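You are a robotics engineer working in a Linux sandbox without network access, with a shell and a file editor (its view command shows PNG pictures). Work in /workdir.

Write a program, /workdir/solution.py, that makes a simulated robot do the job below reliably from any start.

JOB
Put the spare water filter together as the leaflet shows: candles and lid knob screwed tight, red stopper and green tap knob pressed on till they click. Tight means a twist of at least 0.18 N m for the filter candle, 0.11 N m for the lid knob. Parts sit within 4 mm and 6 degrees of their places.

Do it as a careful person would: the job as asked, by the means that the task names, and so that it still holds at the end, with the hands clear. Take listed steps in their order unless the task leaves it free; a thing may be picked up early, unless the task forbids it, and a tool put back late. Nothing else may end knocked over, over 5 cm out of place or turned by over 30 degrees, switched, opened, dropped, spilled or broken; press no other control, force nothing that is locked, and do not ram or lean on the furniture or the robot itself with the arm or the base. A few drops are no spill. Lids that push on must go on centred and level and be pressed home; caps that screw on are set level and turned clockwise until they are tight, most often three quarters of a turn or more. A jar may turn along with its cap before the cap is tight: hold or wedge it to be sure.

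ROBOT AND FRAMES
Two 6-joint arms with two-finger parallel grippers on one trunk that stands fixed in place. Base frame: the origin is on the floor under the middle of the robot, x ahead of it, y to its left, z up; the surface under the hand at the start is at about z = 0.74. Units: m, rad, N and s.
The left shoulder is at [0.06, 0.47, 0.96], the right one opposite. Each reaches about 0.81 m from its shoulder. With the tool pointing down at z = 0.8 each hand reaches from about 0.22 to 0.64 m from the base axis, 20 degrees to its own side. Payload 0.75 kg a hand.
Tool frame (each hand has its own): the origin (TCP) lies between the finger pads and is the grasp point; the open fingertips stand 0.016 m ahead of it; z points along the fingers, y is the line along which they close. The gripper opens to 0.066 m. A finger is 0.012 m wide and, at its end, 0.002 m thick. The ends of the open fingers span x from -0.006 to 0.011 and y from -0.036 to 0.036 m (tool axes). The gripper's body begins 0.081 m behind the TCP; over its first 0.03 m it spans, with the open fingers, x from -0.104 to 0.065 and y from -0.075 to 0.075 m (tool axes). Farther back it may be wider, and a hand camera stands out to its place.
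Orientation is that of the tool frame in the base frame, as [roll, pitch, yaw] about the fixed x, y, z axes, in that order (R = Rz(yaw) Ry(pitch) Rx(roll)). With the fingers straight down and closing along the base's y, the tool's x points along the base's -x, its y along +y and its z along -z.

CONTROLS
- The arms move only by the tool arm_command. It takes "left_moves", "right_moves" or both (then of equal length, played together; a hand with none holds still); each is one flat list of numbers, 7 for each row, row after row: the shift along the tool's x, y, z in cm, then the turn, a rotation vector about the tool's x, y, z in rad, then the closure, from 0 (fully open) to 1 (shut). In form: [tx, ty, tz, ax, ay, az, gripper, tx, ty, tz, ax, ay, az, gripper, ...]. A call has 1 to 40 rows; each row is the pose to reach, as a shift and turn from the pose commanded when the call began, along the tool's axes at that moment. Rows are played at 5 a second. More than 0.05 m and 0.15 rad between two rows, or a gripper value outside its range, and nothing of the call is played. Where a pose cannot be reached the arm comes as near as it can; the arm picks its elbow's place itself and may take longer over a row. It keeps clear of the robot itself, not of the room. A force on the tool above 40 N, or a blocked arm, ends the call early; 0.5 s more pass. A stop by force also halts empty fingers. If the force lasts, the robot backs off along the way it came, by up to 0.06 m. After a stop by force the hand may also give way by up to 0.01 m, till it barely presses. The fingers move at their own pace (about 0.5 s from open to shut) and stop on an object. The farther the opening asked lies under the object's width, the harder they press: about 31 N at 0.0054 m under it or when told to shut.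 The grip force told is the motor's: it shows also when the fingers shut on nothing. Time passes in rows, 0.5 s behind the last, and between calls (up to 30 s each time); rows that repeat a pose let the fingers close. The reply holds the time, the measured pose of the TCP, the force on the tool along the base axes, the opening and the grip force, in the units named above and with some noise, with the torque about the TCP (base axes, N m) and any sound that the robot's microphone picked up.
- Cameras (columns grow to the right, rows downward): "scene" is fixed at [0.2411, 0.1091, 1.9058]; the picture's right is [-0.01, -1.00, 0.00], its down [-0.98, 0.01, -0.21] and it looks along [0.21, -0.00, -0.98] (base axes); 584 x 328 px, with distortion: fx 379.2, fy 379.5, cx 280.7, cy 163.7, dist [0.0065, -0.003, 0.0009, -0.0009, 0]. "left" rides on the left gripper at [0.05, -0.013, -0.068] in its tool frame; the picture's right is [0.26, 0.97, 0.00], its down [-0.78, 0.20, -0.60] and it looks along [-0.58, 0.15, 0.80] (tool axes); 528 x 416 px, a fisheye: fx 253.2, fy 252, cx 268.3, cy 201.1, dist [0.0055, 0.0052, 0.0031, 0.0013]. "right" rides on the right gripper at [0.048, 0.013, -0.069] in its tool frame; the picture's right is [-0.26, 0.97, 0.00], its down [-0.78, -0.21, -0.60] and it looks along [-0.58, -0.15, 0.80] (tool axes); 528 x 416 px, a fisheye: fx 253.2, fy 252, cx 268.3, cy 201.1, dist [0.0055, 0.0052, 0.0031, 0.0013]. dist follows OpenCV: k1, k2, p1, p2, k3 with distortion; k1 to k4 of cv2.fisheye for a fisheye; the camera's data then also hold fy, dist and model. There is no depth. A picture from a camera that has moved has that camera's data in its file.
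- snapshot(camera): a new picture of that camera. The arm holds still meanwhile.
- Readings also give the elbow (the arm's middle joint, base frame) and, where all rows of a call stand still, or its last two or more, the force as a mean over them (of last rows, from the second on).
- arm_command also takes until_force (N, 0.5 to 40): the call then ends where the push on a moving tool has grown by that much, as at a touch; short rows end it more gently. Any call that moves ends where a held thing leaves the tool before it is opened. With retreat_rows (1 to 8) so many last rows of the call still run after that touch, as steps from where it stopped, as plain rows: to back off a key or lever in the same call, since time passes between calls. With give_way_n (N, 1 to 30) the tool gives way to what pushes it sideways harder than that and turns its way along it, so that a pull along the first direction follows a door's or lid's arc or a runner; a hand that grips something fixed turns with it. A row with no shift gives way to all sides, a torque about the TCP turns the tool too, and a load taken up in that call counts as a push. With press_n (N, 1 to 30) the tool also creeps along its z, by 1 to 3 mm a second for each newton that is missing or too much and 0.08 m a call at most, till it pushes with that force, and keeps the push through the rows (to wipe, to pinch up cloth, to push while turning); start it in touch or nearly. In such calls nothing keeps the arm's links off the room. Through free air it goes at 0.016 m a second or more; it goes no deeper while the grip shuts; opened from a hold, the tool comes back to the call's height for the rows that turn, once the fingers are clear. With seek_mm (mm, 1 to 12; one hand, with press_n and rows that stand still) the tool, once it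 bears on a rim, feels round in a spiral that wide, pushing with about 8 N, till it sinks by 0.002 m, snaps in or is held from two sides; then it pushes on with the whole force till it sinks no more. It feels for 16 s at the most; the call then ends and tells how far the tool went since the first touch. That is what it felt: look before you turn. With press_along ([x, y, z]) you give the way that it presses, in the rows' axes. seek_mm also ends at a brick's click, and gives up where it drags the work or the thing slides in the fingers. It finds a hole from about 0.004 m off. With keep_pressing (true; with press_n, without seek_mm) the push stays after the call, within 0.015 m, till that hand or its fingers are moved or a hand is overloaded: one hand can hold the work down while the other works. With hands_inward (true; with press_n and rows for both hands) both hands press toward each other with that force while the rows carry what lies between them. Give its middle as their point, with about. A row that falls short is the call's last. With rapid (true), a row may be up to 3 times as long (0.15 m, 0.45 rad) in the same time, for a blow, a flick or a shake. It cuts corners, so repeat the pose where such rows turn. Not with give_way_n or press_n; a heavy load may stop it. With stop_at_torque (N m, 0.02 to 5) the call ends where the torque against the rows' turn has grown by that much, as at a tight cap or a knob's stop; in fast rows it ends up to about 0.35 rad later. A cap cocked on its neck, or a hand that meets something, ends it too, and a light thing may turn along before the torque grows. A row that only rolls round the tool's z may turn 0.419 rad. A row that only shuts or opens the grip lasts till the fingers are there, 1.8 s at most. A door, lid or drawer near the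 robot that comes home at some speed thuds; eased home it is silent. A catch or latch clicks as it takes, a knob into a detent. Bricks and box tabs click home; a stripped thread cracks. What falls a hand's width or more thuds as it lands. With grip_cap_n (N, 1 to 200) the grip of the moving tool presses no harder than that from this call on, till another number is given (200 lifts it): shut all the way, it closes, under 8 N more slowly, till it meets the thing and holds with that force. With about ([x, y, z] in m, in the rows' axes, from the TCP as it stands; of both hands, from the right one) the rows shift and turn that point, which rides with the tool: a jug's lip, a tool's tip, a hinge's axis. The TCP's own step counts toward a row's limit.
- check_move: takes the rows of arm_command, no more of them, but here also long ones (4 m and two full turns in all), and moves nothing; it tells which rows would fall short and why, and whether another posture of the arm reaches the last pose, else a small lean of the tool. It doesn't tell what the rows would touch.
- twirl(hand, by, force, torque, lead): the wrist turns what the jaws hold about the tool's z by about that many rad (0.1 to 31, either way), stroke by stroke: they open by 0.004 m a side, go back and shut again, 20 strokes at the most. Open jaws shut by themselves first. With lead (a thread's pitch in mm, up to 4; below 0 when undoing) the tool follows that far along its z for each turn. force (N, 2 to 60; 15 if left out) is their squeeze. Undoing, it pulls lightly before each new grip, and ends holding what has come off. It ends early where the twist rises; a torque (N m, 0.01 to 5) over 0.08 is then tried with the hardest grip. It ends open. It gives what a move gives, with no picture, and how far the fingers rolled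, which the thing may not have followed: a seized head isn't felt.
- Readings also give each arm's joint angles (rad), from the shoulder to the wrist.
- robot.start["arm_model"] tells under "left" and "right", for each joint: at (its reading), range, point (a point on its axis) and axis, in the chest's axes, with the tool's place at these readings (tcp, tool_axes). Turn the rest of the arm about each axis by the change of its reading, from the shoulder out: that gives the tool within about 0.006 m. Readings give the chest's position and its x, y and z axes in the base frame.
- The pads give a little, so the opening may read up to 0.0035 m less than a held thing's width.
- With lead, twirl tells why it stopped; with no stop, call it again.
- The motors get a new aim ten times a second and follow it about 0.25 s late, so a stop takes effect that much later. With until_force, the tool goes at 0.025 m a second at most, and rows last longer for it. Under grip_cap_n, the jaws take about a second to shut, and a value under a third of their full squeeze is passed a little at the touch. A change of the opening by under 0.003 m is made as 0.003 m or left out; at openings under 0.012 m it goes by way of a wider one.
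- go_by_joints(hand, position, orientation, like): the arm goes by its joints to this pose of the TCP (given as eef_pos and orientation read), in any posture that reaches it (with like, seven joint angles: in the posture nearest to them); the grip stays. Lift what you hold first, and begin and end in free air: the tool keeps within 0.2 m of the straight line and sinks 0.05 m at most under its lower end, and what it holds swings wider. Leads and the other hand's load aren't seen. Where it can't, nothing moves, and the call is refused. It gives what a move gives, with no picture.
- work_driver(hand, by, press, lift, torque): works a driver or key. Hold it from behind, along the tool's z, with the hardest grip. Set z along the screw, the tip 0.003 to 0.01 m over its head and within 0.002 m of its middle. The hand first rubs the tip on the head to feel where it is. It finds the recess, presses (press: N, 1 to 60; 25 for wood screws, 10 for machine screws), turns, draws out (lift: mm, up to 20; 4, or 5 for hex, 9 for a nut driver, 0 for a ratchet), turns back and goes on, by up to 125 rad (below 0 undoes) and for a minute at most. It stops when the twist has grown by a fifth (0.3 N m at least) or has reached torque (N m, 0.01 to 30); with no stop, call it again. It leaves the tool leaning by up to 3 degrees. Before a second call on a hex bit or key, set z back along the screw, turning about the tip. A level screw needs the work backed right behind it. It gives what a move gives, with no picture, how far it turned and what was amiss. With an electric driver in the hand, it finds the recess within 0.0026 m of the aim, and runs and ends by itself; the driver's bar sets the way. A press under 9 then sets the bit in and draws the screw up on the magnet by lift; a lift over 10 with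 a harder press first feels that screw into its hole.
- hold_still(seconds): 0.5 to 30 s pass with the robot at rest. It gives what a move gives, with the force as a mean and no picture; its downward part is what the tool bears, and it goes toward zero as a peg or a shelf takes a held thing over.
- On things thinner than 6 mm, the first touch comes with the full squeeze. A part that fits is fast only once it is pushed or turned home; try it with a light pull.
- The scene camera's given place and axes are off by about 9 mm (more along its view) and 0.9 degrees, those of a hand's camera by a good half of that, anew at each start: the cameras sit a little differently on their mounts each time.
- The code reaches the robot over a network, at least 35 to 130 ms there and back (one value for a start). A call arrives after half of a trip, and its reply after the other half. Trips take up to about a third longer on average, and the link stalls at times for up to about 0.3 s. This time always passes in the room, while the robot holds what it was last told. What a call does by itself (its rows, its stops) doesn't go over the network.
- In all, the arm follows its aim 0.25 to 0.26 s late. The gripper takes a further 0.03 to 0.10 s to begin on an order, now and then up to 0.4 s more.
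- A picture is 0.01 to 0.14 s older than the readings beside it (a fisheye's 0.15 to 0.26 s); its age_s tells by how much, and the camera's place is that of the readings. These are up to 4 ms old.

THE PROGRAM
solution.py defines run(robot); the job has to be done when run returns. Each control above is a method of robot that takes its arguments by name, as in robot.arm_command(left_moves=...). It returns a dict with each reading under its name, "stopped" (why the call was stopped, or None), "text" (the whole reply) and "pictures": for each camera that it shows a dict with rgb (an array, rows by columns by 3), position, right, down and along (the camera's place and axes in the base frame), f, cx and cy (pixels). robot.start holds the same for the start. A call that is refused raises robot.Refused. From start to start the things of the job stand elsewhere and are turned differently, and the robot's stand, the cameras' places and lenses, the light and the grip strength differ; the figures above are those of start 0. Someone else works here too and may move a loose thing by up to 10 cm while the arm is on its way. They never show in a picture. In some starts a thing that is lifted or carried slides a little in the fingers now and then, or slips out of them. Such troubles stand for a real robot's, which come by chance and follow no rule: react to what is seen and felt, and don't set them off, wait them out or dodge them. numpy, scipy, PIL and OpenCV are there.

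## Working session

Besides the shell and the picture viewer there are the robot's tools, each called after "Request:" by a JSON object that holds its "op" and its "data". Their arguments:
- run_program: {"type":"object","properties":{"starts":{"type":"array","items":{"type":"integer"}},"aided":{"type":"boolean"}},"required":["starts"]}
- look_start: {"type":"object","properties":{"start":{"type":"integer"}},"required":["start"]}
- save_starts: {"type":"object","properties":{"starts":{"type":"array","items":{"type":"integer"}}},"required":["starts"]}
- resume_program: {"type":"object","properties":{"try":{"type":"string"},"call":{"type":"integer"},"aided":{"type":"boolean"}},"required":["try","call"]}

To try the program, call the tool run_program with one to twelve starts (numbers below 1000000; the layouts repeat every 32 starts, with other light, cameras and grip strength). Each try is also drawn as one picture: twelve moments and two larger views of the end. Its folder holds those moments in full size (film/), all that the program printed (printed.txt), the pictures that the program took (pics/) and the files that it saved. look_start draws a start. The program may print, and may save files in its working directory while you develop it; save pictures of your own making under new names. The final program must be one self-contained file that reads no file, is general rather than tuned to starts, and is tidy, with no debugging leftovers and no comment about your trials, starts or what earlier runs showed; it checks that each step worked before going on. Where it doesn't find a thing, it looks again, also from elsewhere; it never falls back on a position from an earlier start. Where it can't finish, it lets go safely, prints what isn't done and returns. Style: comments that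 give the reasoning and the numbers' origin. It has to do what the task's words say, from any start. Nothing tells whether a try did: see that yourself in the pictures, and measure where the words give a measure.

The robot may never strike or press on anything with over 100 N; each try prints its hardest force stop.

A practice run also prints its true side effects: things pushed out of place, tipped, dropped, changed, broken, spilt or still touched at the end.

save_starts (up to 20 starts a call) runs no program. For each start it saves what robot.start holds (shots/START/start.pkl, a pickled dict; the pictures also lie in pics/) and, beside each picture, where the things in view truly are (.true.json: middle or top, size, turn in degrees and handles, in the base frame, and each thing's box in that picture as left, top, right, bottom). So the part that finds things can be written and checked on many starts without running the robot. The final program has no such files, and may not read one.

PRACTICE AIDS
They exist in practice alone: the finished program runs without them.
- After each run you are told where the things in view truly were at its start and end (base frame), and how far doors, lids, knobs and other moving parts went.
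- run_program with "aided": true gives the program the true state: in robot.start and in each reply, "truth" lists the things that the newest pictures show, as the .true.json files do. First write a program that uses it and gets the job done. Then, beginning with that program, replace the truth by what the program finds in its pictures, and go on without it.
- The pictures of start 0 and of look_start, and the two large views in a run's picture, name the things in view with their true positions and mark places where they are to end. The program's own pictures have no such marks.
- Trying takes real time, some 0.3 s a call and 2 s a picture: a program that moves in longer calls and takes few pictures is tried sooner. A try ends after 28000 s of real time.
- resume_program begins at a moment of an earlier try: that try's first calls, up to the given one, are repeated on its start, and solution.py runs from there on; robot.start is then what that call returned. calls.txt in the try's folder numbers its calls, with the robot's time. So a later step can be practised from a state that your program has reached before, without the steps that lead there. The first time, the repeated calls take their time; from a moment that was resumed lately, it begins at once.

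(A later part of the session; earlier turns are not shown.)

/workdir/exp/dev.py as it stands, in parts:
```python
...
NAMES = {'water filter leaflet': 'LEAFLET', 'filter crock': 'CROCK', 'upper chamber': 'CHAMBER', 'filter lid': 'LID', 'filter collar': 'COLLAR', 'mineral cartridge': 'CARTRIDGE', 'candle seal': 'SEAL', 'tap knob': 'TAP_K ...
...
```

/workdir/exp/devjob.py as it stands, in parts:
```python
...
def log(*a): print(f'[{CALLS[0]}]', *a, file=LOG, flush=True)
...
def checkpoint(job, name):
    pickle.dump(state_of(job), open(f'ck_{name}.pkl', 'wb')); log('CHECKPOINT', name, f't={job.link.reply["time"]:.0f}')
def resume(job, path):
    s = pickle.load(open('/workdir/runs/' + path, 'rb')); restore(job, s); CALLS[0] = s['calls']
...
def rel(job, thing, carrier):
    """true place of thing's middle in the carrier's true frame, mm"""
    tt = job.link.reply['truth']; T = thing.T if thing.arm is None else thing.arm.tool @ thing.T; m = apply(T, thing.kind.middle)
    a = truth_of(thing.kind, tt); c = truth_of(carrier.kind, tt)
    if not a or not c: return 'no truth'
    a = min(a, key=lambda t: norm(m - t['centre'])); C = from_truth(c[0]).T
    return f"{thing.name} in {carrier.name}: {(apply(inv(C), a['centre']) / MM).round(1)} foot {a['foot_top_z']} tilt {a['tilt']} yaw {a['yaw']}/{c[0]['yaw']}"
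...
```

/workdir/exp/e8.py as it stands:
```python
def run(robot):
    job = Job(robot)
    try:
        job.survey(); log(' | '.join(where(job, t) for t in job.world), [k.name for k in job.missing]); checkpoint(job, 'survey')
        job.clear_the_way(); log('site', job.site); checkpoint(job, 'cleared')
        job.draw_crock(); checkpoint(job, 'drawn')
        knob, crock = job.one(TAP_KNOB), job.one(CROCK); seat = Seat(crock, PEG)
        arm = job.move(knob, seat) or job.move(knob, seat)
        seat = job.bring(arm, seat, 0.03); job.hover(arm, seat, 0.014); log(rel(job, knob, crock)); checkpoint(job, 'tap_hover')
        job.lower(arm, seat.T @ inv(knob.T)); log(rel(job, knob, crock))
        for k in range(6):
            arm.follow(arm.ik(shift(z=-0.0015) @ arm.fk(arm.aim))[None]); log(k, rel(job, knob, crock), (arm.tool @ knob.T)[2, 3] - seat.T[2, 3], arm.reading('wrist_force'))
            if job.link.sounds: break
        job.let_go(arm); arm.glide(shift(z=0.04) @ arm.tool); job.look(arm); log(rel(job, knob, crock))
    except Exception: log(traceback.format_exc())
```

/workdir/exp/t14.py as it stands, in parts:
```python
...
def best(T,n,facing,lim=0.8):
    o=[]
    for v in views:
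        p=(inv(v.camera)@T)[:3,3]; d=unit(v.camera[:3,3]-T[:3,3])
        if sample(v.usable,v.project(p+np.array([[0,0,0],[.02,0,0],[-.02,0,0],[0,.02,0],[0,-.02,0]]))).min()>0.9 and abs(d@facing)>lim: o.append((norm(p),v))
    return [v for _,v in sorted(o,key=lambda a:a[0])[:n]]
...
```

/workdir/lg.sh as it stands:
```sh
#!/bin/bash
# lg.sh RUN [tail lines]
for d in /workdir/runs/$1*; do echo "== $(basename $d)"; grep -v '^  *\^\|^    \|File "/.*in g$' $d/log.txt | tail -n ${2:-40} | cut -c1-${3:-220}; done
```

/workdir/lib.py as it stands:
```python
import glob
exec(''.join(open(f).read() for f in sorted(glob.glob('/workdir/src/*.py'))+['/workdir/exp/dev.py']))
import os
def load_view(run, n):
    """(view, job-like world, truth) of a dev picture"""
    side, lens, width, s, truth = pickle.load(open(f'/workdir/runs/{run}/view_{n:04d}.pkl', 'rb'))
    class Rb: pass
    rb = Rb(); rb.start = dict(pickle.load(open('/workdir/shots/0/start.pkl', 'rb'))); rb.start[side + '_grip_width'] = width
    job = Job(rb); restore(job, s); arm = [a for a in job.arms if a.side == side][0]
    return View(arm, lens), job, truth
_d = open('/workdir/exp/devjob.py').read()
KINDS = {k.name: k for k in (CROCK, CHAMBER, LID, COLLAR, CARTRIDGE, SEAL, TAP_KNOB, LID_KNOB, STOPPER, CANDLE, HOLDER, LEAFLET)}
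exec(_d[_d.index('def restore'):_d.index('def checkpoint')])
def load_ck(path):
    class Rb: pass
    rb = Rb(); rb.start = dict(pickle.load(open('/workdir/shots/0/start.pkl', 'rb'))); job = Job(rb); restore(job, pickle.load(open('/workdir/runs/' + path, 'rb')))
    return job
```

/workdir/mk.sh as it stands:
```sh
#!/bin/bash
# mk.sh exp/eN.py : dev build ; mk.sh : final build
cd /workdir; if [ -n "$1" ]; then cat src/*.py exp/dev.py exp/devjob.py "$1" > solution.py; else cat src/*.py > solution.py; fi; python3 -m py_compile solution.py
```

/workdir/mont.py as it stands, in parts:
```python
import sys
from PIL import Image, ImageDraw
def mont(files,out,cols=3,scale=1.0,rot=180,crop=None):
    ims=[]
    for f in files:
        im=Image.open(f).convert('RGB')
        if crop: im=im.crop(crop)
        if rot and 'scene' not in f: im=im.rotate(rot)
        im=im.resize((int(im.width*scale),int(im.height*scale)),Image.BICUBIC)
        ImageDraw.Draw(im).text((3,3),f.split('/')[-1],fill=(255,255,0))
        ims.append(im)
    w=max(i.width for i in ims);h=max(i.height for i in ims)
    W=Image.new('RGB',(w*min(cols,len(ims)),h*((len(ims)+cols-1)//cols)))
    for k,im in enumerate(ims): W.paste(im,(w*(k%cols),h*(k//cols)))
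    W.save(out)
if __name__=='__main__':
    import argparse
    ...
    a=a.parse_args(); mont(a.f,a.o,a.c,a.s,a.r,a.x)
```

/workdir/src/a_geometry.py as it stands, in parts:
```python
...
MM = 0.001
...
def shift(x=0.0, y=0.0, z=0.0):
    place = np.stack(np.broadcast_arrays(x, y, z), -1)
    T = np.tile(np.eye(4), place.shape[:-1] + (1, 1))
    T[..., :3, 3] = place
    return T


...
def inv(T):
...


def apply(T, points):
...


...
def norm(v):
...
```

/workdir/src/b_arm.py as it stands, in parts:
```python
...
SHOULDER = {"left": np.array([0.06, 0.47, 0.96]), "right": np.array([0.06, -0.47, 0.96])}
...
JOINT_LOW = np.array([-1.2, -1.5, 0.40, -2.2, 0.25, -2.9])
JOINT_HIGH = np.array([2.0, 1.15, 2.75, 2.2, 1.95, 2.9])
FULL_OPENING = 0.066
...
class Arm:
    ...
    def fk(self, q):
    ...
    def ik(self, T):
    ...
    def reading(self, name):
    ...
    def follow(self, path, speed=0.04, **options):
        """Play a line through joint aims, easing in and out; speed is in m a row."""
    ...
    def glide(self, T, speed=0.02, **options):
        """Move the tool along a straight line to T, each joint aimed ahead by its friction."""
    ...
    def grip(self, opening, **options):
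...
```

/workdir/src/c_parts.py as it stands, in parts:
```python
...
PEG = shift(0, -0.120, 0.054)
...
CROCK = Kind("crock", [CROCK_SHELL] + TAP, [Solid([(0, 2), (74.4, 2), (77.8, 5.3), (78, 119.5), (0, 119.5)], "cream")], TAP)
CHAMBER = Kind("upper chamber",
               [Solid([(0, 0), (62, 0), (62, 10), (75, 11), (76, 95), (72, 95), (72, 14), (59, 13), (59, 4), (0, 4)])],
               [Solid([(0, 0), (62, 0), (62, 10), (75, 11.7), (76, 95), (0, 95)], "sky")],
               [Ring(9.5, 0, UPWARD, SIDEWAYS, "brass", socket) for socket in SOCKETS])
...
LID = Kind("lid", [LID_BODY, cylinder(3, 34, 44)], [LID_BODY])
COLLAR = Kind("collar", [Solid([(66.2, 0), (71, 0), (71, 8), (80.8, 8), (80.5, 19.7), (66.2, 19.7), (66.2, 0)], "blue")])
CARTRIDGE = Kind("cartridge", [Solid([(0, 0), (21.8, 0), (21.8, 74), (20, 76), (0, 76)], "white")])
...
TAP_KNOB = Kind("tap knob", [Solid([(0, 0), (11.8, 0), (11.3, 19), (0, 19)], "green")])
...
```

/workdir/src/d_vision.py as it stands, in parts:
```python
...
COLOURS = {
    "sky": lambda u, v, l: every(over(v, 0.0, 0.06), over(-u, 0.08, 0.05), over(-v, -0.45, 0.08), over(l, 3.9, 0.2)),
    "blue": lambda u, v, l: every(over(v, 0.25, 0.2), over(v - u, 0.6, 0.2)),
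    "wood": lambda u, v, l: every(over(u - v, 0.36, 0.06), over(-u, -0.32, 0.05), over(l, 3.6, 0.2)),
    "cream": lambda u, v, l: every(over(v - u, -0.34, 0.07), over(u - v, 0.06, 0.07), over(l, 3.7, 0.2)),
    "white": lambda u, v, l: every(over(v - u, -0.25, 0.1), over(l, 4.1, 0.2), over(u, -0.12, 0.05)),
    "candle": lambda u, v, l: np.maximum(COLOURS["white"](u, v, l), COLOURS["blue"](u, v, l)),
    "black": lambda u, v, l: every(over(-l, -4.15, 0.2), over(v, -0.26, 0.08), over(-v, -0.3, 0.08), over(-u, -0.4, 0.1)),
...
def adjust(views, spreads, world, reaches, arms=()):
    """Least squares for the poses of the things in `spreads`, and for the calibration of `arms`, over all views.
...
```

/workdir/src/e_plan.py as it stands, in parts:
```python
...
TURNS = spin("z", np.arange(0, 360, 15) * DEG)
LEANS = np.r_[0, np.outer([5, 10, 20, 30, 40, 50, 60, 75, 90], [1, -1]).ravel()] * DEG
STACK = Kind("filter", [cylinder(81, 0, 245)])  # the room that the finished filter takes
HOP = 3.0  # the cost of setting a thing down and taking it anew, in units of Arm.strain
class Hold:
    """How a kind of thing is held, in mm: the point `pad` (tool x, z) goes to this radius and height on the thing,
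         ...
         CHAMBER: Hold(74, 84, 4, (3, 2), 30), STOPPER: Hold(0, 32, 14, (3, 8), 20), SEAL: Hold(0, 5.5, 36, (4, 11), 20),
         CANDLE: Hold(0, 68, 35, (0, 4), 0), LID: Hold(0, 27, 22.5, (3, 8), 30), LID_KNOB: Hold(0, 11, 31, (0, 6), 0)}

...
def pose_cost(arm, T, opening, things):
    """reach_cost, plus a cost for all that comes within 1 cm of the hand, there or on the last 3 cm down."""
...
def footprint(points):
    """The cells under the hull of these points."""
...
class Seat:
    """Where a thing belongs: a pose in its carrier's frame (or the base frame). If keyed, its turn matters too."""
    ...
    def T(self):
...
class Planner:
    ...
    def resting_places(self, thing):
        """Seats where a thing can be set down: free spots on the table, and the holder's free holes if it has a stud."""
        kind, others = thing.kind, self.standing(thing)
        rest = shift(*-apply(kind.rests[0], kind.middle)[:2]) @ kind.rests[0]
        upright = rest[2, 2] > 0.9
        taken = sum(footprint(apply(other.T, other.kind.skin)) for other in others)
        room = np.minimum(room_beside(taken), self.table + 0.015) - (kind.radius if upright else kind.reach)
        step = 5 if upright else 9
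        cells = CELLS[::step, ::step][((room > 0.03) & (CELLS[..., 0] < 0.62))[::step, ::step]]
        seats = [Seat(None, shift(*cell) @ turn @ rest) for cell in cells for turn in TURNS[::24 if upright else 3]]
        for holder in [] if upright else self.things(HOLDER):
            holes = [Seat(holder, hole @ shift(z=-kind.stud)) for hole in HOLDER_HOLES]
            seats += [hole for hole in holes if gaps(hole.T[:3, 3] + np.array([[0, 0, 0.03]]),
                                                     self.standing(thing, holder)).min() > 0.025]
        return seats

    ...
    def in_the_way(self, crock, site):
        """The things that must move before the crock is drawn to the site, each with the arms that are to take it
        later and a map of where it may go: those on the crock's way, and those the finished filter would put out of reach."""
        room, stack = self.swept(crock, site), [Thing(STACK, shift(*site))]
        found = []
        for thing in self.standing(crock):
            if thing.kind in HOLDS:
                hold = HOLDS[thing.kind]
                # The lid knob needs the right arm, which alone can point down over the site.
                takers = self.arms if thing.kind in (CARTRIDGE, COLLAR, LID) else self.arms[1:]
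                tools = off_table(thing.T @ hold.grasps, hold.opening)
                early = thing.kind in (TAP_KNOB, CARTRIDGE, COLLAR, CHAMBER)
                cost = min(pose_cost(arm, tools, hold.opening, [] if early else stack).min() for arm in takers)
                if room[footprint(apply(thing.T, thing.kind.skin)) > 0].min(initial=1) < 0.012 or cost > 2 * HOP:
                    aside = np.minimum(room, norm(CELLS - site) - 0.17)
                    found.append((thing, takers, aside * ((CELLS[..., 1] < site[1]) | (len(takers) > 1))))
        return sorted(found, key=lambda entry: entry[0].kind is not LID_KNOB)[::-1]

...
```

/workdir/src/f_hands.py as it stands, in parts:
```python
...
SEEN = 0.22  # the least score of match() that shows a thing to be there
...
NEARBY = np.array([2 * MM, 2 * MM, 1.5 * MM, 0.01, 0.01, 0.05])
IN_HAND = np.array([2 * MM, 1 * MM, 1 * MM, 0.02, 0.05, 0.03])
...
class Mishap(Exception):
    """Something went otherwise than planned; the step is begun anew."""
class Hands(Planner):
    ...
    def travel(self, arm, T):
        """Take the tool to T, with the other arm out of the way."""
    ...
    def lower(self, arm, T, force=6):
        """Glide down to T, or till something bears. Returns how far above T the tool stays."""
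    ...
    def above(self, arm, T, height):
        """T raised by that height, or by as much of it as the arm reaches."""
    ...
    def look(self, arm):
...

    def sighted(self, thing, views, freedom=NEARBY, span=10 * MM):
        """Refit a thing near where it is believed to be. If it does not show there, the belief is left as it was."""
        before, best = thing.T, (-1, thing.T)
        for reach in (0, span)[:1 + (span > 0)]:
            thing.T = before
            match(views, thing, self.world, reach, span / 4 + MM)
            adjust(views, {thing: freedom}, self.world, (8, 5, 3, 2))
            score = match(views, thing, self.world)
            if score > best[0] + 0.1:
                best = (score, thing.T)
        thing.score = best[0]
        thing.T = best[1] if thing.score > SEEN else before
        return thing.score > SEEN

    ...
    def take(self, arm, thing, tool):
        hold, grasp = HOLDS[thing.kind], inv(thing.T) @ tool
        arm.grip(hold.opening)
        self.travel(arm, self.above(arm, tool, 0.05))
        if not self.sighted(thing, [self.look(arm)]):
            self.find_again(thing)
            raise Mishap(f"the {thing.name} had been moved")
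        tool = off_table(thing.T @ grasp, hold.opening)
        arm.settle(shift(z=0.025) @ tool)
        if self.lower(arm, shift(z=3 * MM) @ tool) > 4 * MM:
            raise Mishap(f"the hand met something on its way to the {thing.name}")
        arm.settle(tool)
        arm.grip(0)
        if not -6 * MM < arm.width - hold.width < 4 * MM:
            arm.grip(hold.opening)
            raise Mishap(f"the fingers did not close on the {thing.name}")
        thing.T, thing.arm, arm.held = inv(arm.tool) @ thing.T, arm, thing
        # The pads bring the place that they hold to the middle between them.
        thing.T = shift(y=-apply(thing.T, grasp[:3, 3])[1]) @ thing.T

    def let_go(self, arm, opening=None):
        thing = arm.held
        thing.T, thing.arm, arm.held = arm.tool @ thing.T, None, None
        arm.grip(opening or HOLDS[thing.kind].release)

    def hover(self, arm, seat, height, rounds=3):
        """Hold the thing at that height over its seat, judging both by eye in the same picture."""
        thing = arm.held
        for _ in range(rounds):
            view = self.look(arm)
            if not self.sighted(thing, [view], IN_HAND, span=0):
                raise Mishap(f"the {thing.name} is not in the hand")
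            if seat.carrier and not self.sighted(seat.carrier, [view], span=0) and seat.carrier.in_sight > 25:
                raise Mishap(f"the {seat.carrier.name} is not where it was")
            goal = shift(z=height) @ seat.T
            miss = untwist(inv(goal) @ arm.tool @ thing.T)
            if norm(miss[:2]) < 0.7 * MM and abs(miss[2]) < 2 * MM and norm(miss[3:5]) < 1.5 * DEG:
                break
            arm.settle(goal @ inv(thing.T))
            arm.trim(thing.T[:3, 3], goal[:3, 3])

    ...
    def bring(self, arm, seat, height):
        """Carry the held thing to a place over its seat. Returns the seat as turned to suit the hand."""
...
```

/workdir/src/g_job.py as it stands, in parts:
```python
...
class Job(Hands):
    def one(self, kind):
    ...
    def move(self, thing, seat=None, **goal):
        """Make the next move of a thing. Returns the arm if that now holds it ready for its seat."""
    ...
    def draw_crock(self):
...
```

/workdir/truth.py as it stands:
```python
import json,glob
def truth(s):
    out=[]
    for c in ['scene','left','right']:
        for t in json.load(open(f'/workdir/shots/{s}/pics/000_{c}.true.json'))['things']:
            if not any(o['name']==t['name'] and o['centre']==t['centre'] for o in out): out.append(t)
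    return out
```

```bash
cd /workdir && python3 - <<'E'
exec(open('lib.py').read())
from truth import truth
r=pickle.load(open('shots/0/start.pkl','rb')); print([j['range'] for j in r['arm_model']['right']['joints']] if 'joints' in r['arm_model']['right'] else r['arm_model']['right'])
D={}
for s in range(32):
    for t in truth(s):
        if t['name'] in NAMES:
            c=np.array(t['centre']); d=min(norm((c-SHOULDER[h])[:2]) for h in SHOULDER); D.setdefault(t['name'],[]).append((round(float(d),3),s,c[0]))
for n,v in D.items(): print(n,len(v),[x[:2] for x in sorted(v)[::-1][:4]],'near',[x[:2] for x in sorted(v)[:2]],'minx',sorted([(float(x[2]),x[1]) for x in v])[:3])
E
```

```text
{'at': [0.96604, 0.56165, 0.0, 1.02276, 0.0, 1.5769, 0.96028], 'range': [[-3.05433, 3.05433], [-1.81514, 1.22173], [0.0, 0.0], [0.03491, 3.10669], [-3.05433, 3.05433], [-1.8326, 2.19911], [-3.05433, 3.05433]], 'point': [[0.06, -0.47, -0.0481], [0.06, -0.47, 0.0], [0.06, -0.47, 0.0], [0.1795, -0.2971, 0.2222], [0.2932, -0.1326, 0.2195], [0.35, -0.0503, 0.2181], [0.3489, -0.052, 0.1134]], 'axis': [[0.0, 0.0, 1.0], [-0.8227, 0.5685, 0.0], [0.0, 0.0, 0.0], [-0.8227, 0.5685, 0.0], [0.5685, 0.8226, -0.0135], [-0.8227, 0.5685, -0.0001], [-0.0111, -0.0161, -0.9998]], 'slides': [False, False, False, False, False, False, False], 'tcp': [0.3479, -0.0535, 0.0184], 'tool_axes': [[-0.9999, -0.0049, 0.0103], [-0.0051, 0.9999, -0.0161], [-0.0103, -0.0161, -0.9998]]}
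filter crock 32 [(0.649, 20), (0.648, 4), (0.647, 17), (0.643, 0)] near [(0.504, 11), (0.557, 24)] minx [(0.393, 9), (0.413, 16), (0.433, 3)]
mineral cartridge 32 [(0.719, 28), (0.592, 29), (0.591, 1), (0.57, 15)] near [(0.241, 17), (0.254, 18)] minx [(0.282, 17), (0.298, 16), (0.306, 10)]
filter collar 32 [(0.644, 11), (0.631, 30), (0.627, 7), (0.615, 29)] near [(0.504, 19), (0.507, 16)] minx [(0.498, 3), (0.499, 25), (0.503, 8)]
upper chamber 32 [(0.706, 22), (0.685, 14), (0.677, 10), (0.677, 7)] near [(0.463, 6), (0.483, 3)] minx [(0.464, 6), (0.487, 12), (0.49, 3)]
filter lid 32 [(0.513, 11), (0.459, 8), (0.456, 30), (0.454, 7)] near [(0.312, 20), (0.321, 19)] minx [(0.289, 12), (0.29, 25), (0.293, 4)]
candle seal 64 [(0.711, 13), (0.701, 17), (0.685, 28), (0.68, 11)] near [(0.245, 29), (0.268, 20)] minx [(0.261, 16), (0.282, 31), (0.294, 1)]
tap knob 32 [(0.725, 17), (0.704, 15), (0.561, 21), (0.517, 12)] near [(0.223, 1), (0.246, 13)] minx [(0.274, 19), (0.277, 14), (0.28, 2)]
blanking stopper 32 [(0.638, 18), (0.578, 2), (0.534, 20), (0.53, 0)] near [(0.183, 9), (0.223, 8)] minx [(0.227, 9), (0.263, 8), (0.298, 15)]
lid knob 32 [(0.58, 22), (0.577, 27), (0.57, 0), (0.556, 7)] near [(0.245, 19), (0.25, 9)] minx [(0.282, 9), (0.301, 19), (0.305, 31)]
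filter candle 64 [(0.737, 18), (0.721, 20), (0.625, 30), (0.621, 24)] near [(0.245, 19), (0.286, 6)] minx [(0.285, 25), (0.29, 4), (0.298, 22)]
candle holder 32 [(0.43, 0), (0.37, 7), (0.361, 24), (0.361, 22)] near [(0.262, 8), (0.274, 3)] minx [(0.32, 3), (0.32, 4), (0.32, 6)]
water filter leaflet 3 [(0.764, 31), (0.735, 25), (0.703, 8)] near [(0.703, 8), (0.735, 25)] minx [(0.709, 8), (0.752, 25), (0.773, 31)]
```

```bash
cd /workdir && python3 - <<'E'
s=open('src/b_arm.py').read()
s=s.replace("JOINT_HIGH = np.array([2.0, 1.15,","JOINT_HIGH = np.array([2.0, 1.21,")
open('src/b_arm.py','w').write(s)
s=open('src/e_plan.py').read()
s=s.replace("[5, 10, 20, 30, 40, 50, 60, 75, 90]","[5, 10, 20, 30, 35, 40, 45, 50, 60, 75, 90]")
s=s.replace("self.table + 0.015)","self.table + (0.01 if upright else -0.01))")
s=s.replace("""                early = thing.kind in (TAP_KNOB, CARTRIDGE, COLLAR, CHAMBER)
                cost = min(pose_cost(arm, tools, hold.opening, [] if early else stack).min() for arm in takers)
                if room[footprint(apply(thing.T, thing.kind.skin)) > 0].min(initial=1) < 0.012 or cost > 2 * HOP:
""","""                early = thing.kind in (TAP_KNOB, CARTRIDGE, COLLAR, CHAMBER)
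                now = min(pose_cost(arm, tools, hold.opening, []).min() for arm in self.arms)
                later = min(pose_cost(arm, tools, hold.opening, [] if early else stack).min() for arm in takers)
                if room[footprint(apply(thing.T, thing.kind.skin)) > 0].min(initial=1) < 0.012 or later > now + 2:
""")
s=s.replace("takers = self.arms if thing.kind in (CARTRIDGE, COLLAR, LID) else self.arms[1:]","takers = self.arms if thing.kind in (TAP_KNOB, CARTRIDGE, COLLAR, LID) else self.arms[1:]")
s=s.replace("CANDLE: Hold(0, 68, 35, (0, 4), 0)","CANDLE: Hold(0, 66, 34.5, (0, 4), 0)")
open('src/e_plan.py','w').write(s)
s=open('src/f_hands.py').read()
s=s.replace("""            if not self.sighted(thing, [view], IN_HAND, span=0):
                raise Mishap(f"the {thing.name} is not in the hand")
""","""            self.check_hold(arm)
            self.sighted(thing, [view], IN_HAND, span=0, least=0.05)
""")
s=s.replace("freedom=NEARBY, span=10 * MM):","freedom=NEARBY, span=10 * MM, least=SEEN):").replace("""        thing.T = best[1] if thing.score > SEEN else before
        return thing.score > SEEN""","""        thing.T = best[1] if thing.score > least else before
        return thing.score > least""")
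s=s.replace('''    def let_go(self''','''    def check_hold(self, arm):
        if arm.width < arm.grip_width - 2 * MM:
            raise Mishap(f"the {arm.held.name} slipped out of the fingers")

    def let_go(self''')
s=s.replace("thing.T, thing.arm, arm.held = inv(arm.tool) @ thing.T, arm, thing\n","thing.T, thing.arm, arm.held, arm.grip_width = inv(arm.tool) @ thing.T, arm, thing, arm.width\n")
open('src/f_hands.py','w').write(s)
E
./mk.sh exp/e8.py
```

```text
(no output)
```

Request:
{"op": "run_program", "data": {"starts": [3,13], "aided": true}}

```text
start 3: the program ran to its end; ended at 314 s after 212 calls; force stops 0; side effects: wf knob is still touched; picture: runs/013_start3/film.png
truly, at the start (base frame, m): filter crock middle [0.433, -0.043, 0.8], turned 86.0 degrees; mineral cartridge middle [0.353, 0.294, 0.778], turned 121.0 degrees; filter collar middle [0.498, 0.186, 0.75], turned -95.0 degrees; upper chamber middle [0.49, -0.25, 0.787], turned -90.0 degrees; filter lid middle [0.305, 0.137, 0.762], turned -92.0 degrees; candle seal middle [0.422, -0.502, 0.745], turned -89.0 degrees; candle seal middle [0.619, -0.276, 0.745], turned -97.0 degrees; tap knob middle [0.37, -0.178, 0.75], turned -56.0 degrees; blanking stopper middle [0.566, -0.343, 0.749], turned 1.0 degrees; lid knob middle [0.559, 0.394, 0.751], turned -118.0 degrees; filter candle middle [0.315, -0.209, 0.757], turned 11.0 degrees; filter candle middle [0.472, -0.397, 0.757], turned 135.0 degrees; candle holder middle [0.32, -0.385, 0.748], turned -90.0 degrees
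truly, at the end (base frame, m): filter crock middle [0.433, -0.043, 0.8], turned 86.0 degrees; mineral cartridge middle [0.353, 0.294, 0.778], turned 121.0 degrees; filter collar middle [0.498, 0.186, 0.75], turned -95.0 degrees; upper chamber middle [0.49, -0.25, 0.787], turned -90.0 degrees; filter lid middle [0.305, 0.137, 0.762], turned -92.0 degrees; candle seal middle [0.422, -0.502, 0.745], turned -89.0 degrees; candle seal middle [0.619, -0.276, 0.745], turned -97.0 degrees; tap knob middle [0.37, -0.178, 0.75], turned -56.0 degrees; blanking stopper middle [0.566, -0.343, 0.749], turned 1.0 degrees; lid knob middle [0.334, -0.049, 0.871], turned -17.0 degrees; filter candle middle [0.318, -0.325, 0.788], turned 148.0 degrees; filter candle middle [0.472, -0.397, 0.757], turned 135.0 degrees; candle holder middle [0.319, -0.386, 0.748], turned -90.0 degrees; water filter leaflet middle [0.75, 0.062, 0.873], turned -103.0 degrees

start 13: the program ran to its end; ended at 266 s after 185 calls; force stops 0; side effects: wf knob is still touched; picture: runs/013_start13/film.png
truly, at the start (base frame, m): filter crock middle [0.518, -0.043, 0.8], turned -96.0 degrees; mineral cartridge middle [0.471, 0.314, 0.778], turned -141.0 degrees; filter collar middle [0.544, 0.17, 0.75], turned 85.0 degrees; upper chamber middle [0.629, -0.271, 0.787], turned 6.0 degrees; filter lid middle [0.347, 0.154, 0.762], turned -88.0 degrees; candle seal middle [0.536, -0.402, 0.745], turned 77.0 degrees; candle seal middle [0.76, -0.344, 0.745], turned -103.0 degrees; tap knob middle [0.298, -0.533, 0.75], turned -171.0 degrees; blanking stopper middle [0.472, -0.304, 0.749], turned -146.0 degrees; lid knob middle [0.542, 0.387, 0.751], turned -19.0 degrees;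 filter candle middle [0.437, -0.186, 0.757], turned 93.0 degrees; filter candle middle [0.452, -0.366, 0.757], turned 106.0 degrees; candle holder middle [0.37, -0.385, 0.748], turned -90.0 degrees
truly, at the end (base frame, m): filter crock middle [0.518, -0.043, 0.8], turned -96.0 degrees; mineral cartridge middle [0.471, 0.314, 0.778], turned -141.0 degrees; filter collar middle [0.544, 0.17, 0.75], turned 85.0 degrees; upper chamber middle [0.629, -0.271, 0.787], turned 6.0 degrees; filter lid middle [0.347, 0.154, 0.762], turned -88.0 degrees; candle seal middle [0.536, -0.402, 0.745], turned 77.0 degrees; candle seal middle [0.76, -0.344, 0.745], turned -103.0 degrees; tap knob middle [0.298, -0.533, 0.75], turned -171.0 degrees; blanking stopper middle [0.472, -0.304, 0.749], turned -146.0 degrees; lid knob middle [0.47, -0.062, 0.874], turned -96.0 degrees; filter candle middle [0.37, -0.322, 0.788], turned -71.0 degrees; filter candle middle [0.452, -0.366, 0.757], turned 106.0 degrees; candle holder middle [0.37, -0.384, 0.748], turned -90.0 degrees; water filter leaflet middle [0.797, 0.141, 0.873], turned -86.0 degrees
```

```bash
cd /workdir && ./lg.sh 013 45 180 | grep -v "lower\|held.*|.*crock: \[.*xxx"
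```

```text
== 013_start13
[74]  take candle width 32.0 tool miss [ 2.2  0.9 -0.4] (12s)
[81]   saw held candle -1.4 -2.8 1.5 tilt 0/3 score -0.01 moved 0.0/0.0
[81]   saw holder -3.5 -4.2 0.6 yaw -0.1 score 0.68 moved 1.1/0.2
[88]   saw held candle -1.7 -2.3 0.6 tilt 0/3 score -0.04 moved 0.0/0.0
[88]   saw holder -3.5 -4.3 0.9 yaw 0.2 score 0.54 moved 0.4/0.3
[99]   saw held candle -1.7 -4.8 0.1 tilt 2/3 score 0.25 moved 3.0/2.4
[99]   saw holder -3.3 -4.2 1.2 yaw -0.2 score 0.61 moved 0.4/0.4
[112]       held candle -1.8 -5.1 -0.7 tilt 0/1 | candle in holder: [-62.  -1.  49.] foot [0.747, 0.83] tilt 1 yaw -71.0/-90.0
[113]  set_down  (29s)
[113]  next_move lid knob left lean 0 -> None [0.34 0.02 0.74] (0s)
[121]   saw lid knob 1.7 -3.6 -0.8 score 0.51 moved 0.4/0.1
[125]  take lid knob width 30.2 tool miss [ 2.  -0.8 -0.3] (10s)
[131]   saw held lid knob -0.7 -1.8 -0.8 score 0.66 moved 0.9/0.2
[142]    >> arm_command {'until_force': 4} stopped in row 2 (left hand): the force on the tool changed by as much as was asked; the commanded pose now lies on the row's line, as fa
[143]    >> arm_command {'until_force': 4} stopped in row 1 (left hand): the force on the tool changed by as much as was asked; the commanded pose now lies on the row's line, as fa
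[143]       held lid knob -1.1 -2.2 -1.2 | lid knob in crock: [ -47.9 -211.    12. ] foot [0.741, 0.763] tilt 0 yaw -18.0/-96.0
[144]  set_down  (17s)
[144]  next_move lid knob right lean 0 -> None [ 0.5  -0.22  0.74] (0s)
[152]   saw lid knob -0.4 -4.1 -2.0 score 0.43 moved 2.9/0.2
[155]  take lid knob width 29.9 tool miss [-2.6 -0.3 -0.2] (11s)
[161]   saw held lid knob -1.5 -4.5 0.2 tilt 2/4 score 0.51 moved 1.7/2.4
[167]    >> arm_command {'until_force': 4} stopped in row 2 (right hand): the force on the tool changed by as much as was asked; the commanded pose now lies on the row's line, as f
[170]       held lid knob -1.8 -5.4 0.2 tilt 0/1 | lid knob in crock: [171.6 -23.   11. ] foot [0.74, 0.763] tilt 1 yaw -15.0/-96.0
[171]  set_down  (14s)
[171] site [ 0.348 -0.08   0.74 ]
[171] CHECKPOINT cleared t=249
[171]  drag_leg right [-0.1946 -0.0299 -0.    ] (0s)
[178]   saw crock -1.6 -4.0 0.6 yaw -0.2 score 0.57 moved 0.7/0.2
[183]    >> arm_command {'until_force': 6} stopped in row 2 (right hand): the force on the tool changed by as much as was asked; the commanded pose now lies on the row's line, as f
[184]    >> arm_command {'until_force': 6} stopped in row 1 (right hand): the force on the tool changed by as much as was asked; the commanded pose now lies on the row's line, as f
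[185]    >> arm_command {'until_force': 6} stopped in row 1 (right hand): the force on the tool changed by as much as was asked; the commanded pose now lies on the row's line, as f
[185] Traceback (most recent call last):
  File "solution.py", line 1716, in run
  File "solution.py", line 1566, in draw_crock
  File "solution.py", line 1691, in g
  File "solution.py", line 1464, in take
<run_path>.Mishap: the hand met something on its way to the crock

== 013_start3
[95]   saw candle 1.0 2.0 0.0 tilt 92/92 score 0.56 moved 1.1/0.9
[102]  take candle width 31.3 tool miss [-0.8  0.3 -0.6] (10s)
[107]   saw held candle 4.0 1.9 -1.7 tilt 2/1 score 0.74 moved 1.2/1.6
[107]   saw holder 3.0 0.7 0.1 yaw 0.7 score 0.69 moved 0.3/0.3
[116]   saw held candle 3.4 1.8 -1.2 tilt 1/1 score 0.68 moved 0.4/0.7
[116]   saw holder 2.9 1.3 0.3 yaw 0.4 score 0.69 moved 0.6/0.3
[123]   saw held candle 3.2 1.2 -0.5 tilt 0/1 score 0.71 moved 0.1/0.1
[123]   saw holder 3.3 1.0 0.3 yaw 0.5 score 0.69 moved 0.5/0.1
[133]       held candle 4.1 2.1 -1.2 | candle in holder: [-61.  -1.  49.] foot [0.748, 0.83] tilt 0 yaw 148.0/-90.0
[134]  set_down  (25s)
[134]  next_move lid knob left lean 0 -> None [0.24 0.02 0.74] (0s)
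[146]   saw lid knob -1.9 3.8 -0.9 score 0.49 moved 0.6/0.1
[154]  take lid knob width 30.6 tool miss [-2.9  1.1 -0.7] (15s)
[161]   saw held lid knob 1.1 1.4 -1.0 tilt 1/1 score 0.07 moved 0.8/0.2
[168]    >> arm_command {'until_force': 4} stopped in row 1 (left hand): the force on the tool changed by as much as was asked; the commanded pose now lies on the row's line, as fa
[168]       held lid knob 1.1 1.6 -0.3 tilt 0/1 | lid knob in crock: [ 47.4 170.8  11. ] foot [0.74, 0.762] tilt 1 yaw 48.0/86.0
[169]  set_down  (17s)
[169]  next_move lid knob right lean 5 -> None [ 0.26 -0.26  0.74] (0s)
[180]   saw lid knob 1.0 1.3 -1.5 score 0.45 moved 2.3/0.2
[186]  take lid knob width 30.8 tool miss [ 0.9 -0.9  0.5] (16s)
[191]   saw held lid knob 3.3 1.2 -0.7 score 0.37 moved 2.2/0.8
[199]    >> arm_command {'until_force': 4} stopped in row 2 (right hand): the force on the tool changed by as much as was asked; the commanded pose now lies on the row's line, as f
[200]    >> arm_command {'until_force': 4} stopped in row 1 (right hand): the force on the tool changed by as much as was asked; the commanded pose now lies on the row's line, as f
[200]       held lid knob 3.1 0.6 0.1 tilt 1/1 | lid knob in holder: [-128.  -59.   11.] foot [0.74, 0.763] tilt 1 yaw 63.0/-90.0
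[201]  set_down  (14s)
[201] site [ 0.292 -0.056  0.74 ]
[201] CHECKPOINT cleared t=299
[201]  drag_leg right [-0.1162 -0.0166  0.    ] (0s)
[206]   saw crock 1.0 1.7 0.1 yaw -0.0 score 0.55 moved 0.1/0.3
[211]    >> arm_command {'until_force': 6} stopped in row 1 (right hand): the force on the tool changed by as much as was asked; the commanded pose now lies on the row's line, as f
[212]    >> arm_command {'until_force': 6} stopped in row 1 (right hand): the force on the tool changed by as much as was asked; the commanded pose now lies on the row's line, as f
[212] Traceback (most recent call last):
  File "solution.py", line 1716, in run
  File "solution.py", line 1566, in draw_crock
  File "solution.py", line 1691, in g
  File "solution.py", line 1464, in take
<run_path>.Mishap: the hand met something on its way to the crock
```

```bash
cd /workdir/runs && python3 ../mont.py 013_start13/v_0081.jpg 013_start13/v_0099.jpg 013_start13/v_0152.jpg 013_start13/v_0161.jpg 013_start3/v_0180.jpg 013_start3/v_0191.jpg -o ../v/a.png -c 3 -s 0.72
```

```text
(no output)
```

View /workdir/v/a.png

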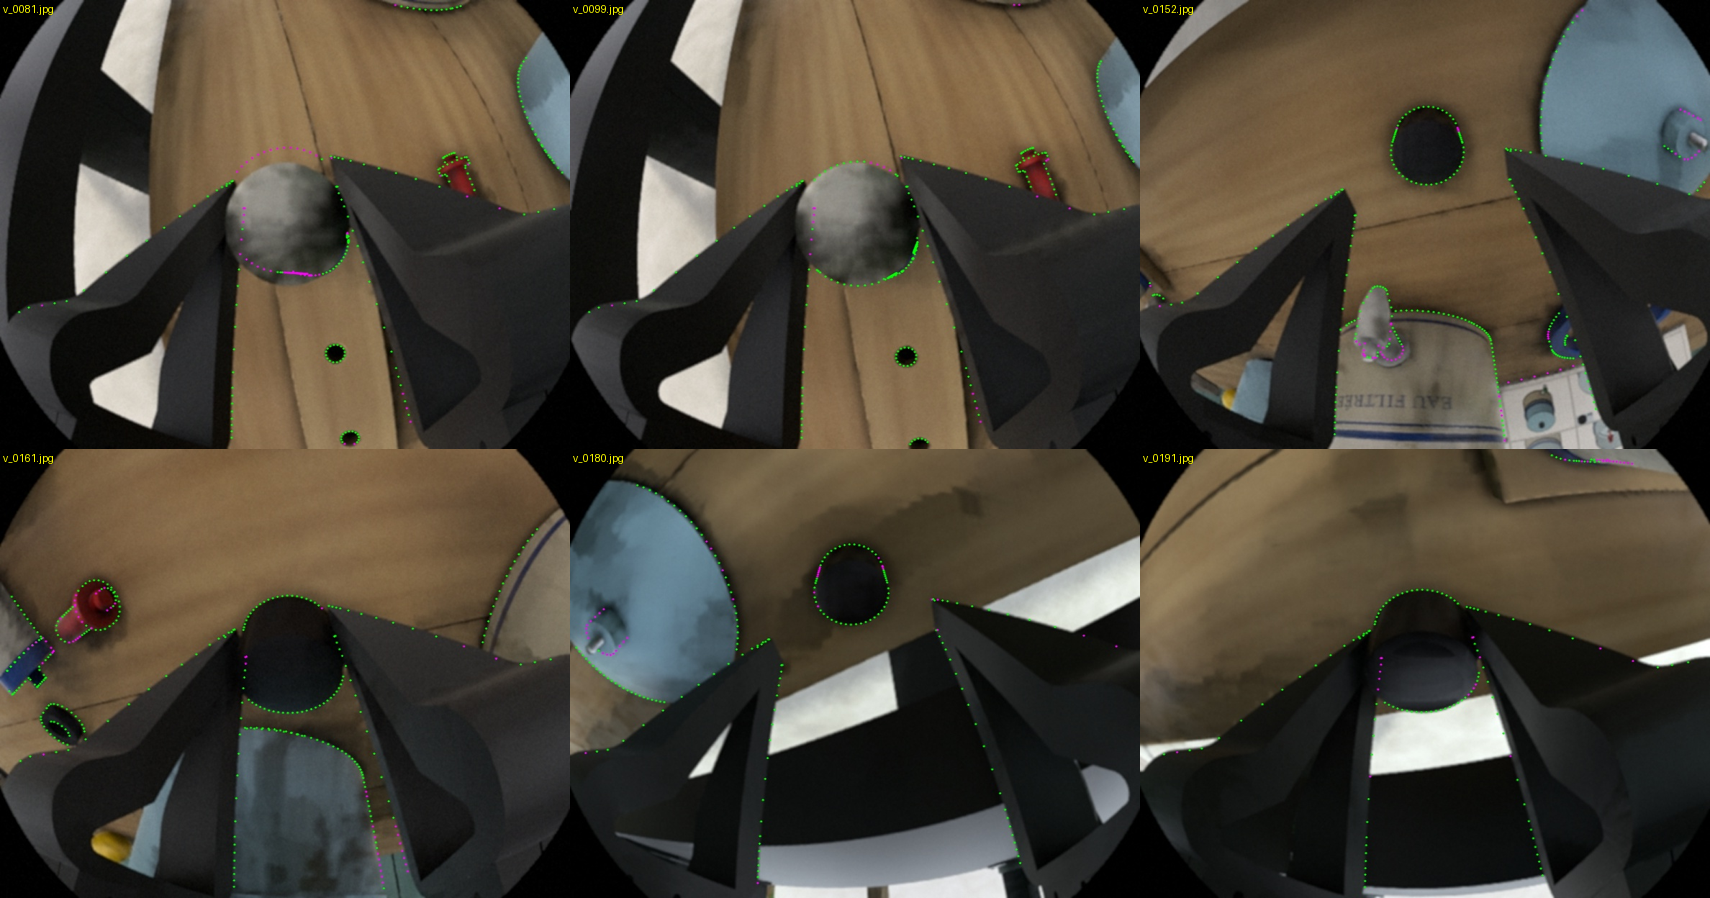

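```bash
cd /workdir && python3 - <<'E'
s=open('src/f_hands.py').read()
s=s.replace("""        arm.grip(hold.opening)
        self.travel(arm, self.above(arm, tool, 0.05))
""","""        self.travel(arm, self.above(arm, tool, 0.05))
        arm.grip(hold.opening)
""")
s=s.replace("adjust(views, {thing: freedom}, self.world, (8, 5, 3, 2))","adjust(views, {thing: freedom}, self.world, (16, 10, 5, 3, 2)[thing.arm is None:])")
open('src/f_hands.py','w').write(s)
s=open('src/d_vision.py').read()
s=s.replace('''"candle": lambda u, v, l: np.maximum(COLOURS["white"](u, v, l), COLOURS["blue"](u, v, l)),''','''"candle": lambda u, v, l: np.maximum(COLOURS["white"](u, v, l + 0.4), COLOURS["blue"](u, v, l)),''')
open('src/d_vision.py','w').write(s)
E
cat >> exp/devjob.py <<'E'
def begin(robot):
    """A job, resumed from the checkpoint of /workdir/exp/resume.txt (lines: run/ck) whose time fits, else fresh."""
    job = Job(robot)
    if robot.start['time'] > 1:
        S = [(p, pickle.load(open('/workdir/runs/' + p, 'rb'))) for p in open('/workdir/exp/resume.txt').read().split()]
        p = min(S, key=lambda e: sum(abs(d['aim'] - a.q).sum() for d, a in zip(e[1]['arms'], job.arms)))[0]
        resume(job, p); log('resumed', p); job.stage = p.split('ck_')[1][:-4]
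    else: job.stage = ''
    return job
E
cat > exp/e8.py <<'E'
def run(robot):
    job = begin(robot)
    try:
        job.draw_crock(); checkpoint(job, 'drawn')
        knob, crock = job.one(TAP_KNOB), job.one(CROCK); seat = Seat(crock, PEG)
        arm = job.move(knob, seat) or job.move(knob, seat)
        seat = job.bring(arm, seat, 0.03); job.hover(arm, seat, 0.014); log(rel(job, knob, crock)); checkpoint(job, 'tap_hover')
        job.lower(arm, seat.T @ inv(knob.T)); log(rel(job, knob, crock))
        for k in range(6):
            arm.follow(arm.ik(shift(z=-0.0015) @ arm.fk(arm.aim))[None]); log(k, rel(job, knob, crock), (arm.tool @ knob.T)[2, 3] - seat.T[2, 3], arm.reading('wrist_force'))
            if job.link.sounds: break
        job.let_go(arm); arm.glide(shift(z=0.04) @ arm.tool); job.look(arm); log(rel(job, knob, crock))
    except Exception: log(traceback.format_exc())
E
echo "013_start3/ck_cleared.pkl 013_start13/ck_cleared.pkl" > exp/resume.txt; ./mk.sh exp/e8.py; sed -n '170,172p' runs/013_start13/calls.txt
```

```text
170 247.0 s arm_command
171 248.6 s arm_command
172 250.3 s arm_command
```

Request:
{"op": "resume_program", "data": {"try": "013_start13", "call": 171, "aided": true}}

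```text
start 13: the program ran to its end; ended at 324 s after 64 calls; force stops 0; side effects: none; picture: runs/014_start13/film.png
truly, at the start (base frame, m): filter crock middle [0.518, -0.043, 0.8], turned -96.0 degrees; mineral cartridge middle [0.471, 0.314, 0.778], turned -141.0 degrees; filter collar middle [0.544, 0.17, 0.75], turned 85.0 degrees; upper chamber middle [0.629, -0.271, 0.787], turned 6.0 degrees; filter lid middle [0.347, 0.154, 0.762], turned -88.0 degrees; candle seal middle [0.536, -0.402, 0.745], turned 77.0 degrees; candle seal middle [0.76, -0.344, 0.745], turned -103.0 degrees; tap knob middle [0.298, -0.533, 0.75], turned -171.0 degrees; blanking stopper middle [0.472, -0.304, 0.749], turned -146.0 degrees; lid knob middle [0.542, 0.387, 0.751], turned -19.0 degrees; filter candle middle [0.437, -0.186, 0.757], turned 93.0 degrees; filter candle middle [0.452, -0.366, 0.757], turned 106.0 degrees; candle holder middle [0.37, -0.385, 0.748], turned -90.0 degrees
truly, at the end (base frame, m): filter crock middle [0.317, -0.073, 0.8], turned -93.0 degrees; mineral cartridge middle [0.471, 0.314, 0.778], turned -141.0 degrees; filter collar middle [0.544, 0.17, 0.75], turned 85.0 degrees; upper chamber middle [0.629, -0.271, 0.787], turned 6.0 degrees; filter lid middle [0.347, 0.154, 0.762], turned -88.0 degrees; candle seal middle [0.536, -0.402, 0.745], turned 77.0 degrees; candle seal middle [0.76, -0.344, 0.745], turned -103.0 degrees; tap knob middle [0.223, -0.068, 0.807], turned -165.0 degrees; blanking stopper middle [0.472, -0.304, 0.749], turned -146.0 degrees; lid knob middle [0.503, -0.214, 0.751], turned -15.0 degrees; filter candle middle [0.37, -0.322, 0.788], turned -71.0 degrees; filter candle middle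 [0.452, -0.366, 0.757], turned 106.0 degrees; candle holder middle [0.37, -0.384, 0.748], turned -90.0 degrees
```

```bash
cd /workdir && ./lg.sh 014 60 200
```

```text
== 014_start13
[171] resumed 013_start13/ck_cleared.pkl
[171]  drag_leg right [-0.1946 -0.0299 -0.    ] (0s)
[177]   saw crock -1.5 -3.6 0.7 yaw -0.1 score 0.69 moved 1.0/0.3
[183]  lower -1.1 F [-0.7, -0.2, 2.2] (2s)
[186]  take crock width 6.8 tool miss [0.3 1.  0.9] (16s)
[195]   saw crock -0.9 -5.3 0.0 yaw -2.8 score 0.00 moved 0.0/0.0
[195]   saw crock -0.9 -5.3 0.0 yaw -2.8 score 0.00 moved 0.0/0.0
[195] CHECKPOINT drawn t=280
[195]  next_move tap knob right lean 5 -> crock [ 0.223 -0.069  0.794] (0s)
[202]   saw tap knob -3.2 -4.2 -0.1 score 0.67 moved 0.8/0.2
[204]  lower -0.8 F [-0.3, -0.1, 0.9] (1s)
[206]  take tap knob width 22.6 tool miss [0.4 0.8 0.9] (12s)
[213]   saw held tap knob -1.3 -3.1 -1.0 score 0.65 moved 0.8/0.5
[213]   saw crock -0.6 -3.9 -0.3 yaw -0.2 score 0.46 moved 1.5/2.8
[223]   saw held tap knob -1.0 -2.8 -0.8 tilt 1/1 score 0.54 moved 0.5/0.3
[223]   saw crock -0.6 -3.9 -0.3 yaw -0.2 score 0.07 moved 0.0/0.0
[223] tap knob in crock: [   0.9 -120.1   75. ] foot [0.804, 0.825] tilt 1 yaw -165.0/-93.0
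[223] CHECKPOINT tap_hover t=312
[224]    >> arm_command {'until_force': 6} stopped in row 1 (right hand): the force on the tool changed by as much as was asked; the commanded pose now lies on the row's line, as far along as the tool
[225]    >> arm_command {'until_force': 6} stopped in row 1 (right hand): the force on the tool changed by as much as was asked; the commanded pose now lies on the row's line, as far along as the tool
[225]  lower 4.6 F [0.6, 2.0, 4.1] (3s)
[225]       held tap knob -1.0 -2.9 -0.3 tilt 1/1 | tap knob in crock: [  -0.1 -120.1   67. ] foot [0.797, 0.818] tilt 1 yaw -165.0/-93.0
[225] tap knob in crock: [  -0.1 -120.1   67. ] foot [0.797, 0.818] tilt 1 yaw -165.0/-93.0
[226] 0 tap knob in crock: [  -0.1 -120.1   67. ] foot [0.797, 0.818] tilt 1 yaw -165.0/-93.0 0.004591923299155032 [1.1, 1.6, 6.0]
[227] 1 tap knob in crock: [  -0.1 -120.1   67. ] foot [0.797, 0.817] tilt 1 yaw -165.0/-93.0 0.0044858615022836945 [0.3, -0.2, 9.2]
[228] 2 tap knob in crock: [  -0.1 -120.1   67. ] foot [0.797, 0.817] tilt 1 yaw -165.0/-93.0 0.004479915710401516 [-1.4, -1.5, 8.1]
[229] 3 tap knob in crock: [  -0.1 -120.1   67. ] foot [0.797, 0.817] tilt 1 yaw -165.0/-93.0 0.004480551370983132 [-1.5, -3.4, 10.6]
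[230] 4 tap knob in crock: [  -0.1 -120.1   67. ] foot [0.797, 0.817] tilt 1 yaw -165.0/-93.0 0.004481388004667575 [-1.8, -5.1, 10.0]
[231] 5 tap knob in crock: [  -0.1 -120.1   67. ] foot [0.797, 0.817] tilt 1 yaw -165.0/-93.0 0.004482023561019899 [-2.9, -5.9, 12.0]
[235] tap knob in crock: [  -0.1 -120.1   67. ] foot [0.797, 0.817] tilt 0 yaw -165.0/-93.0
```

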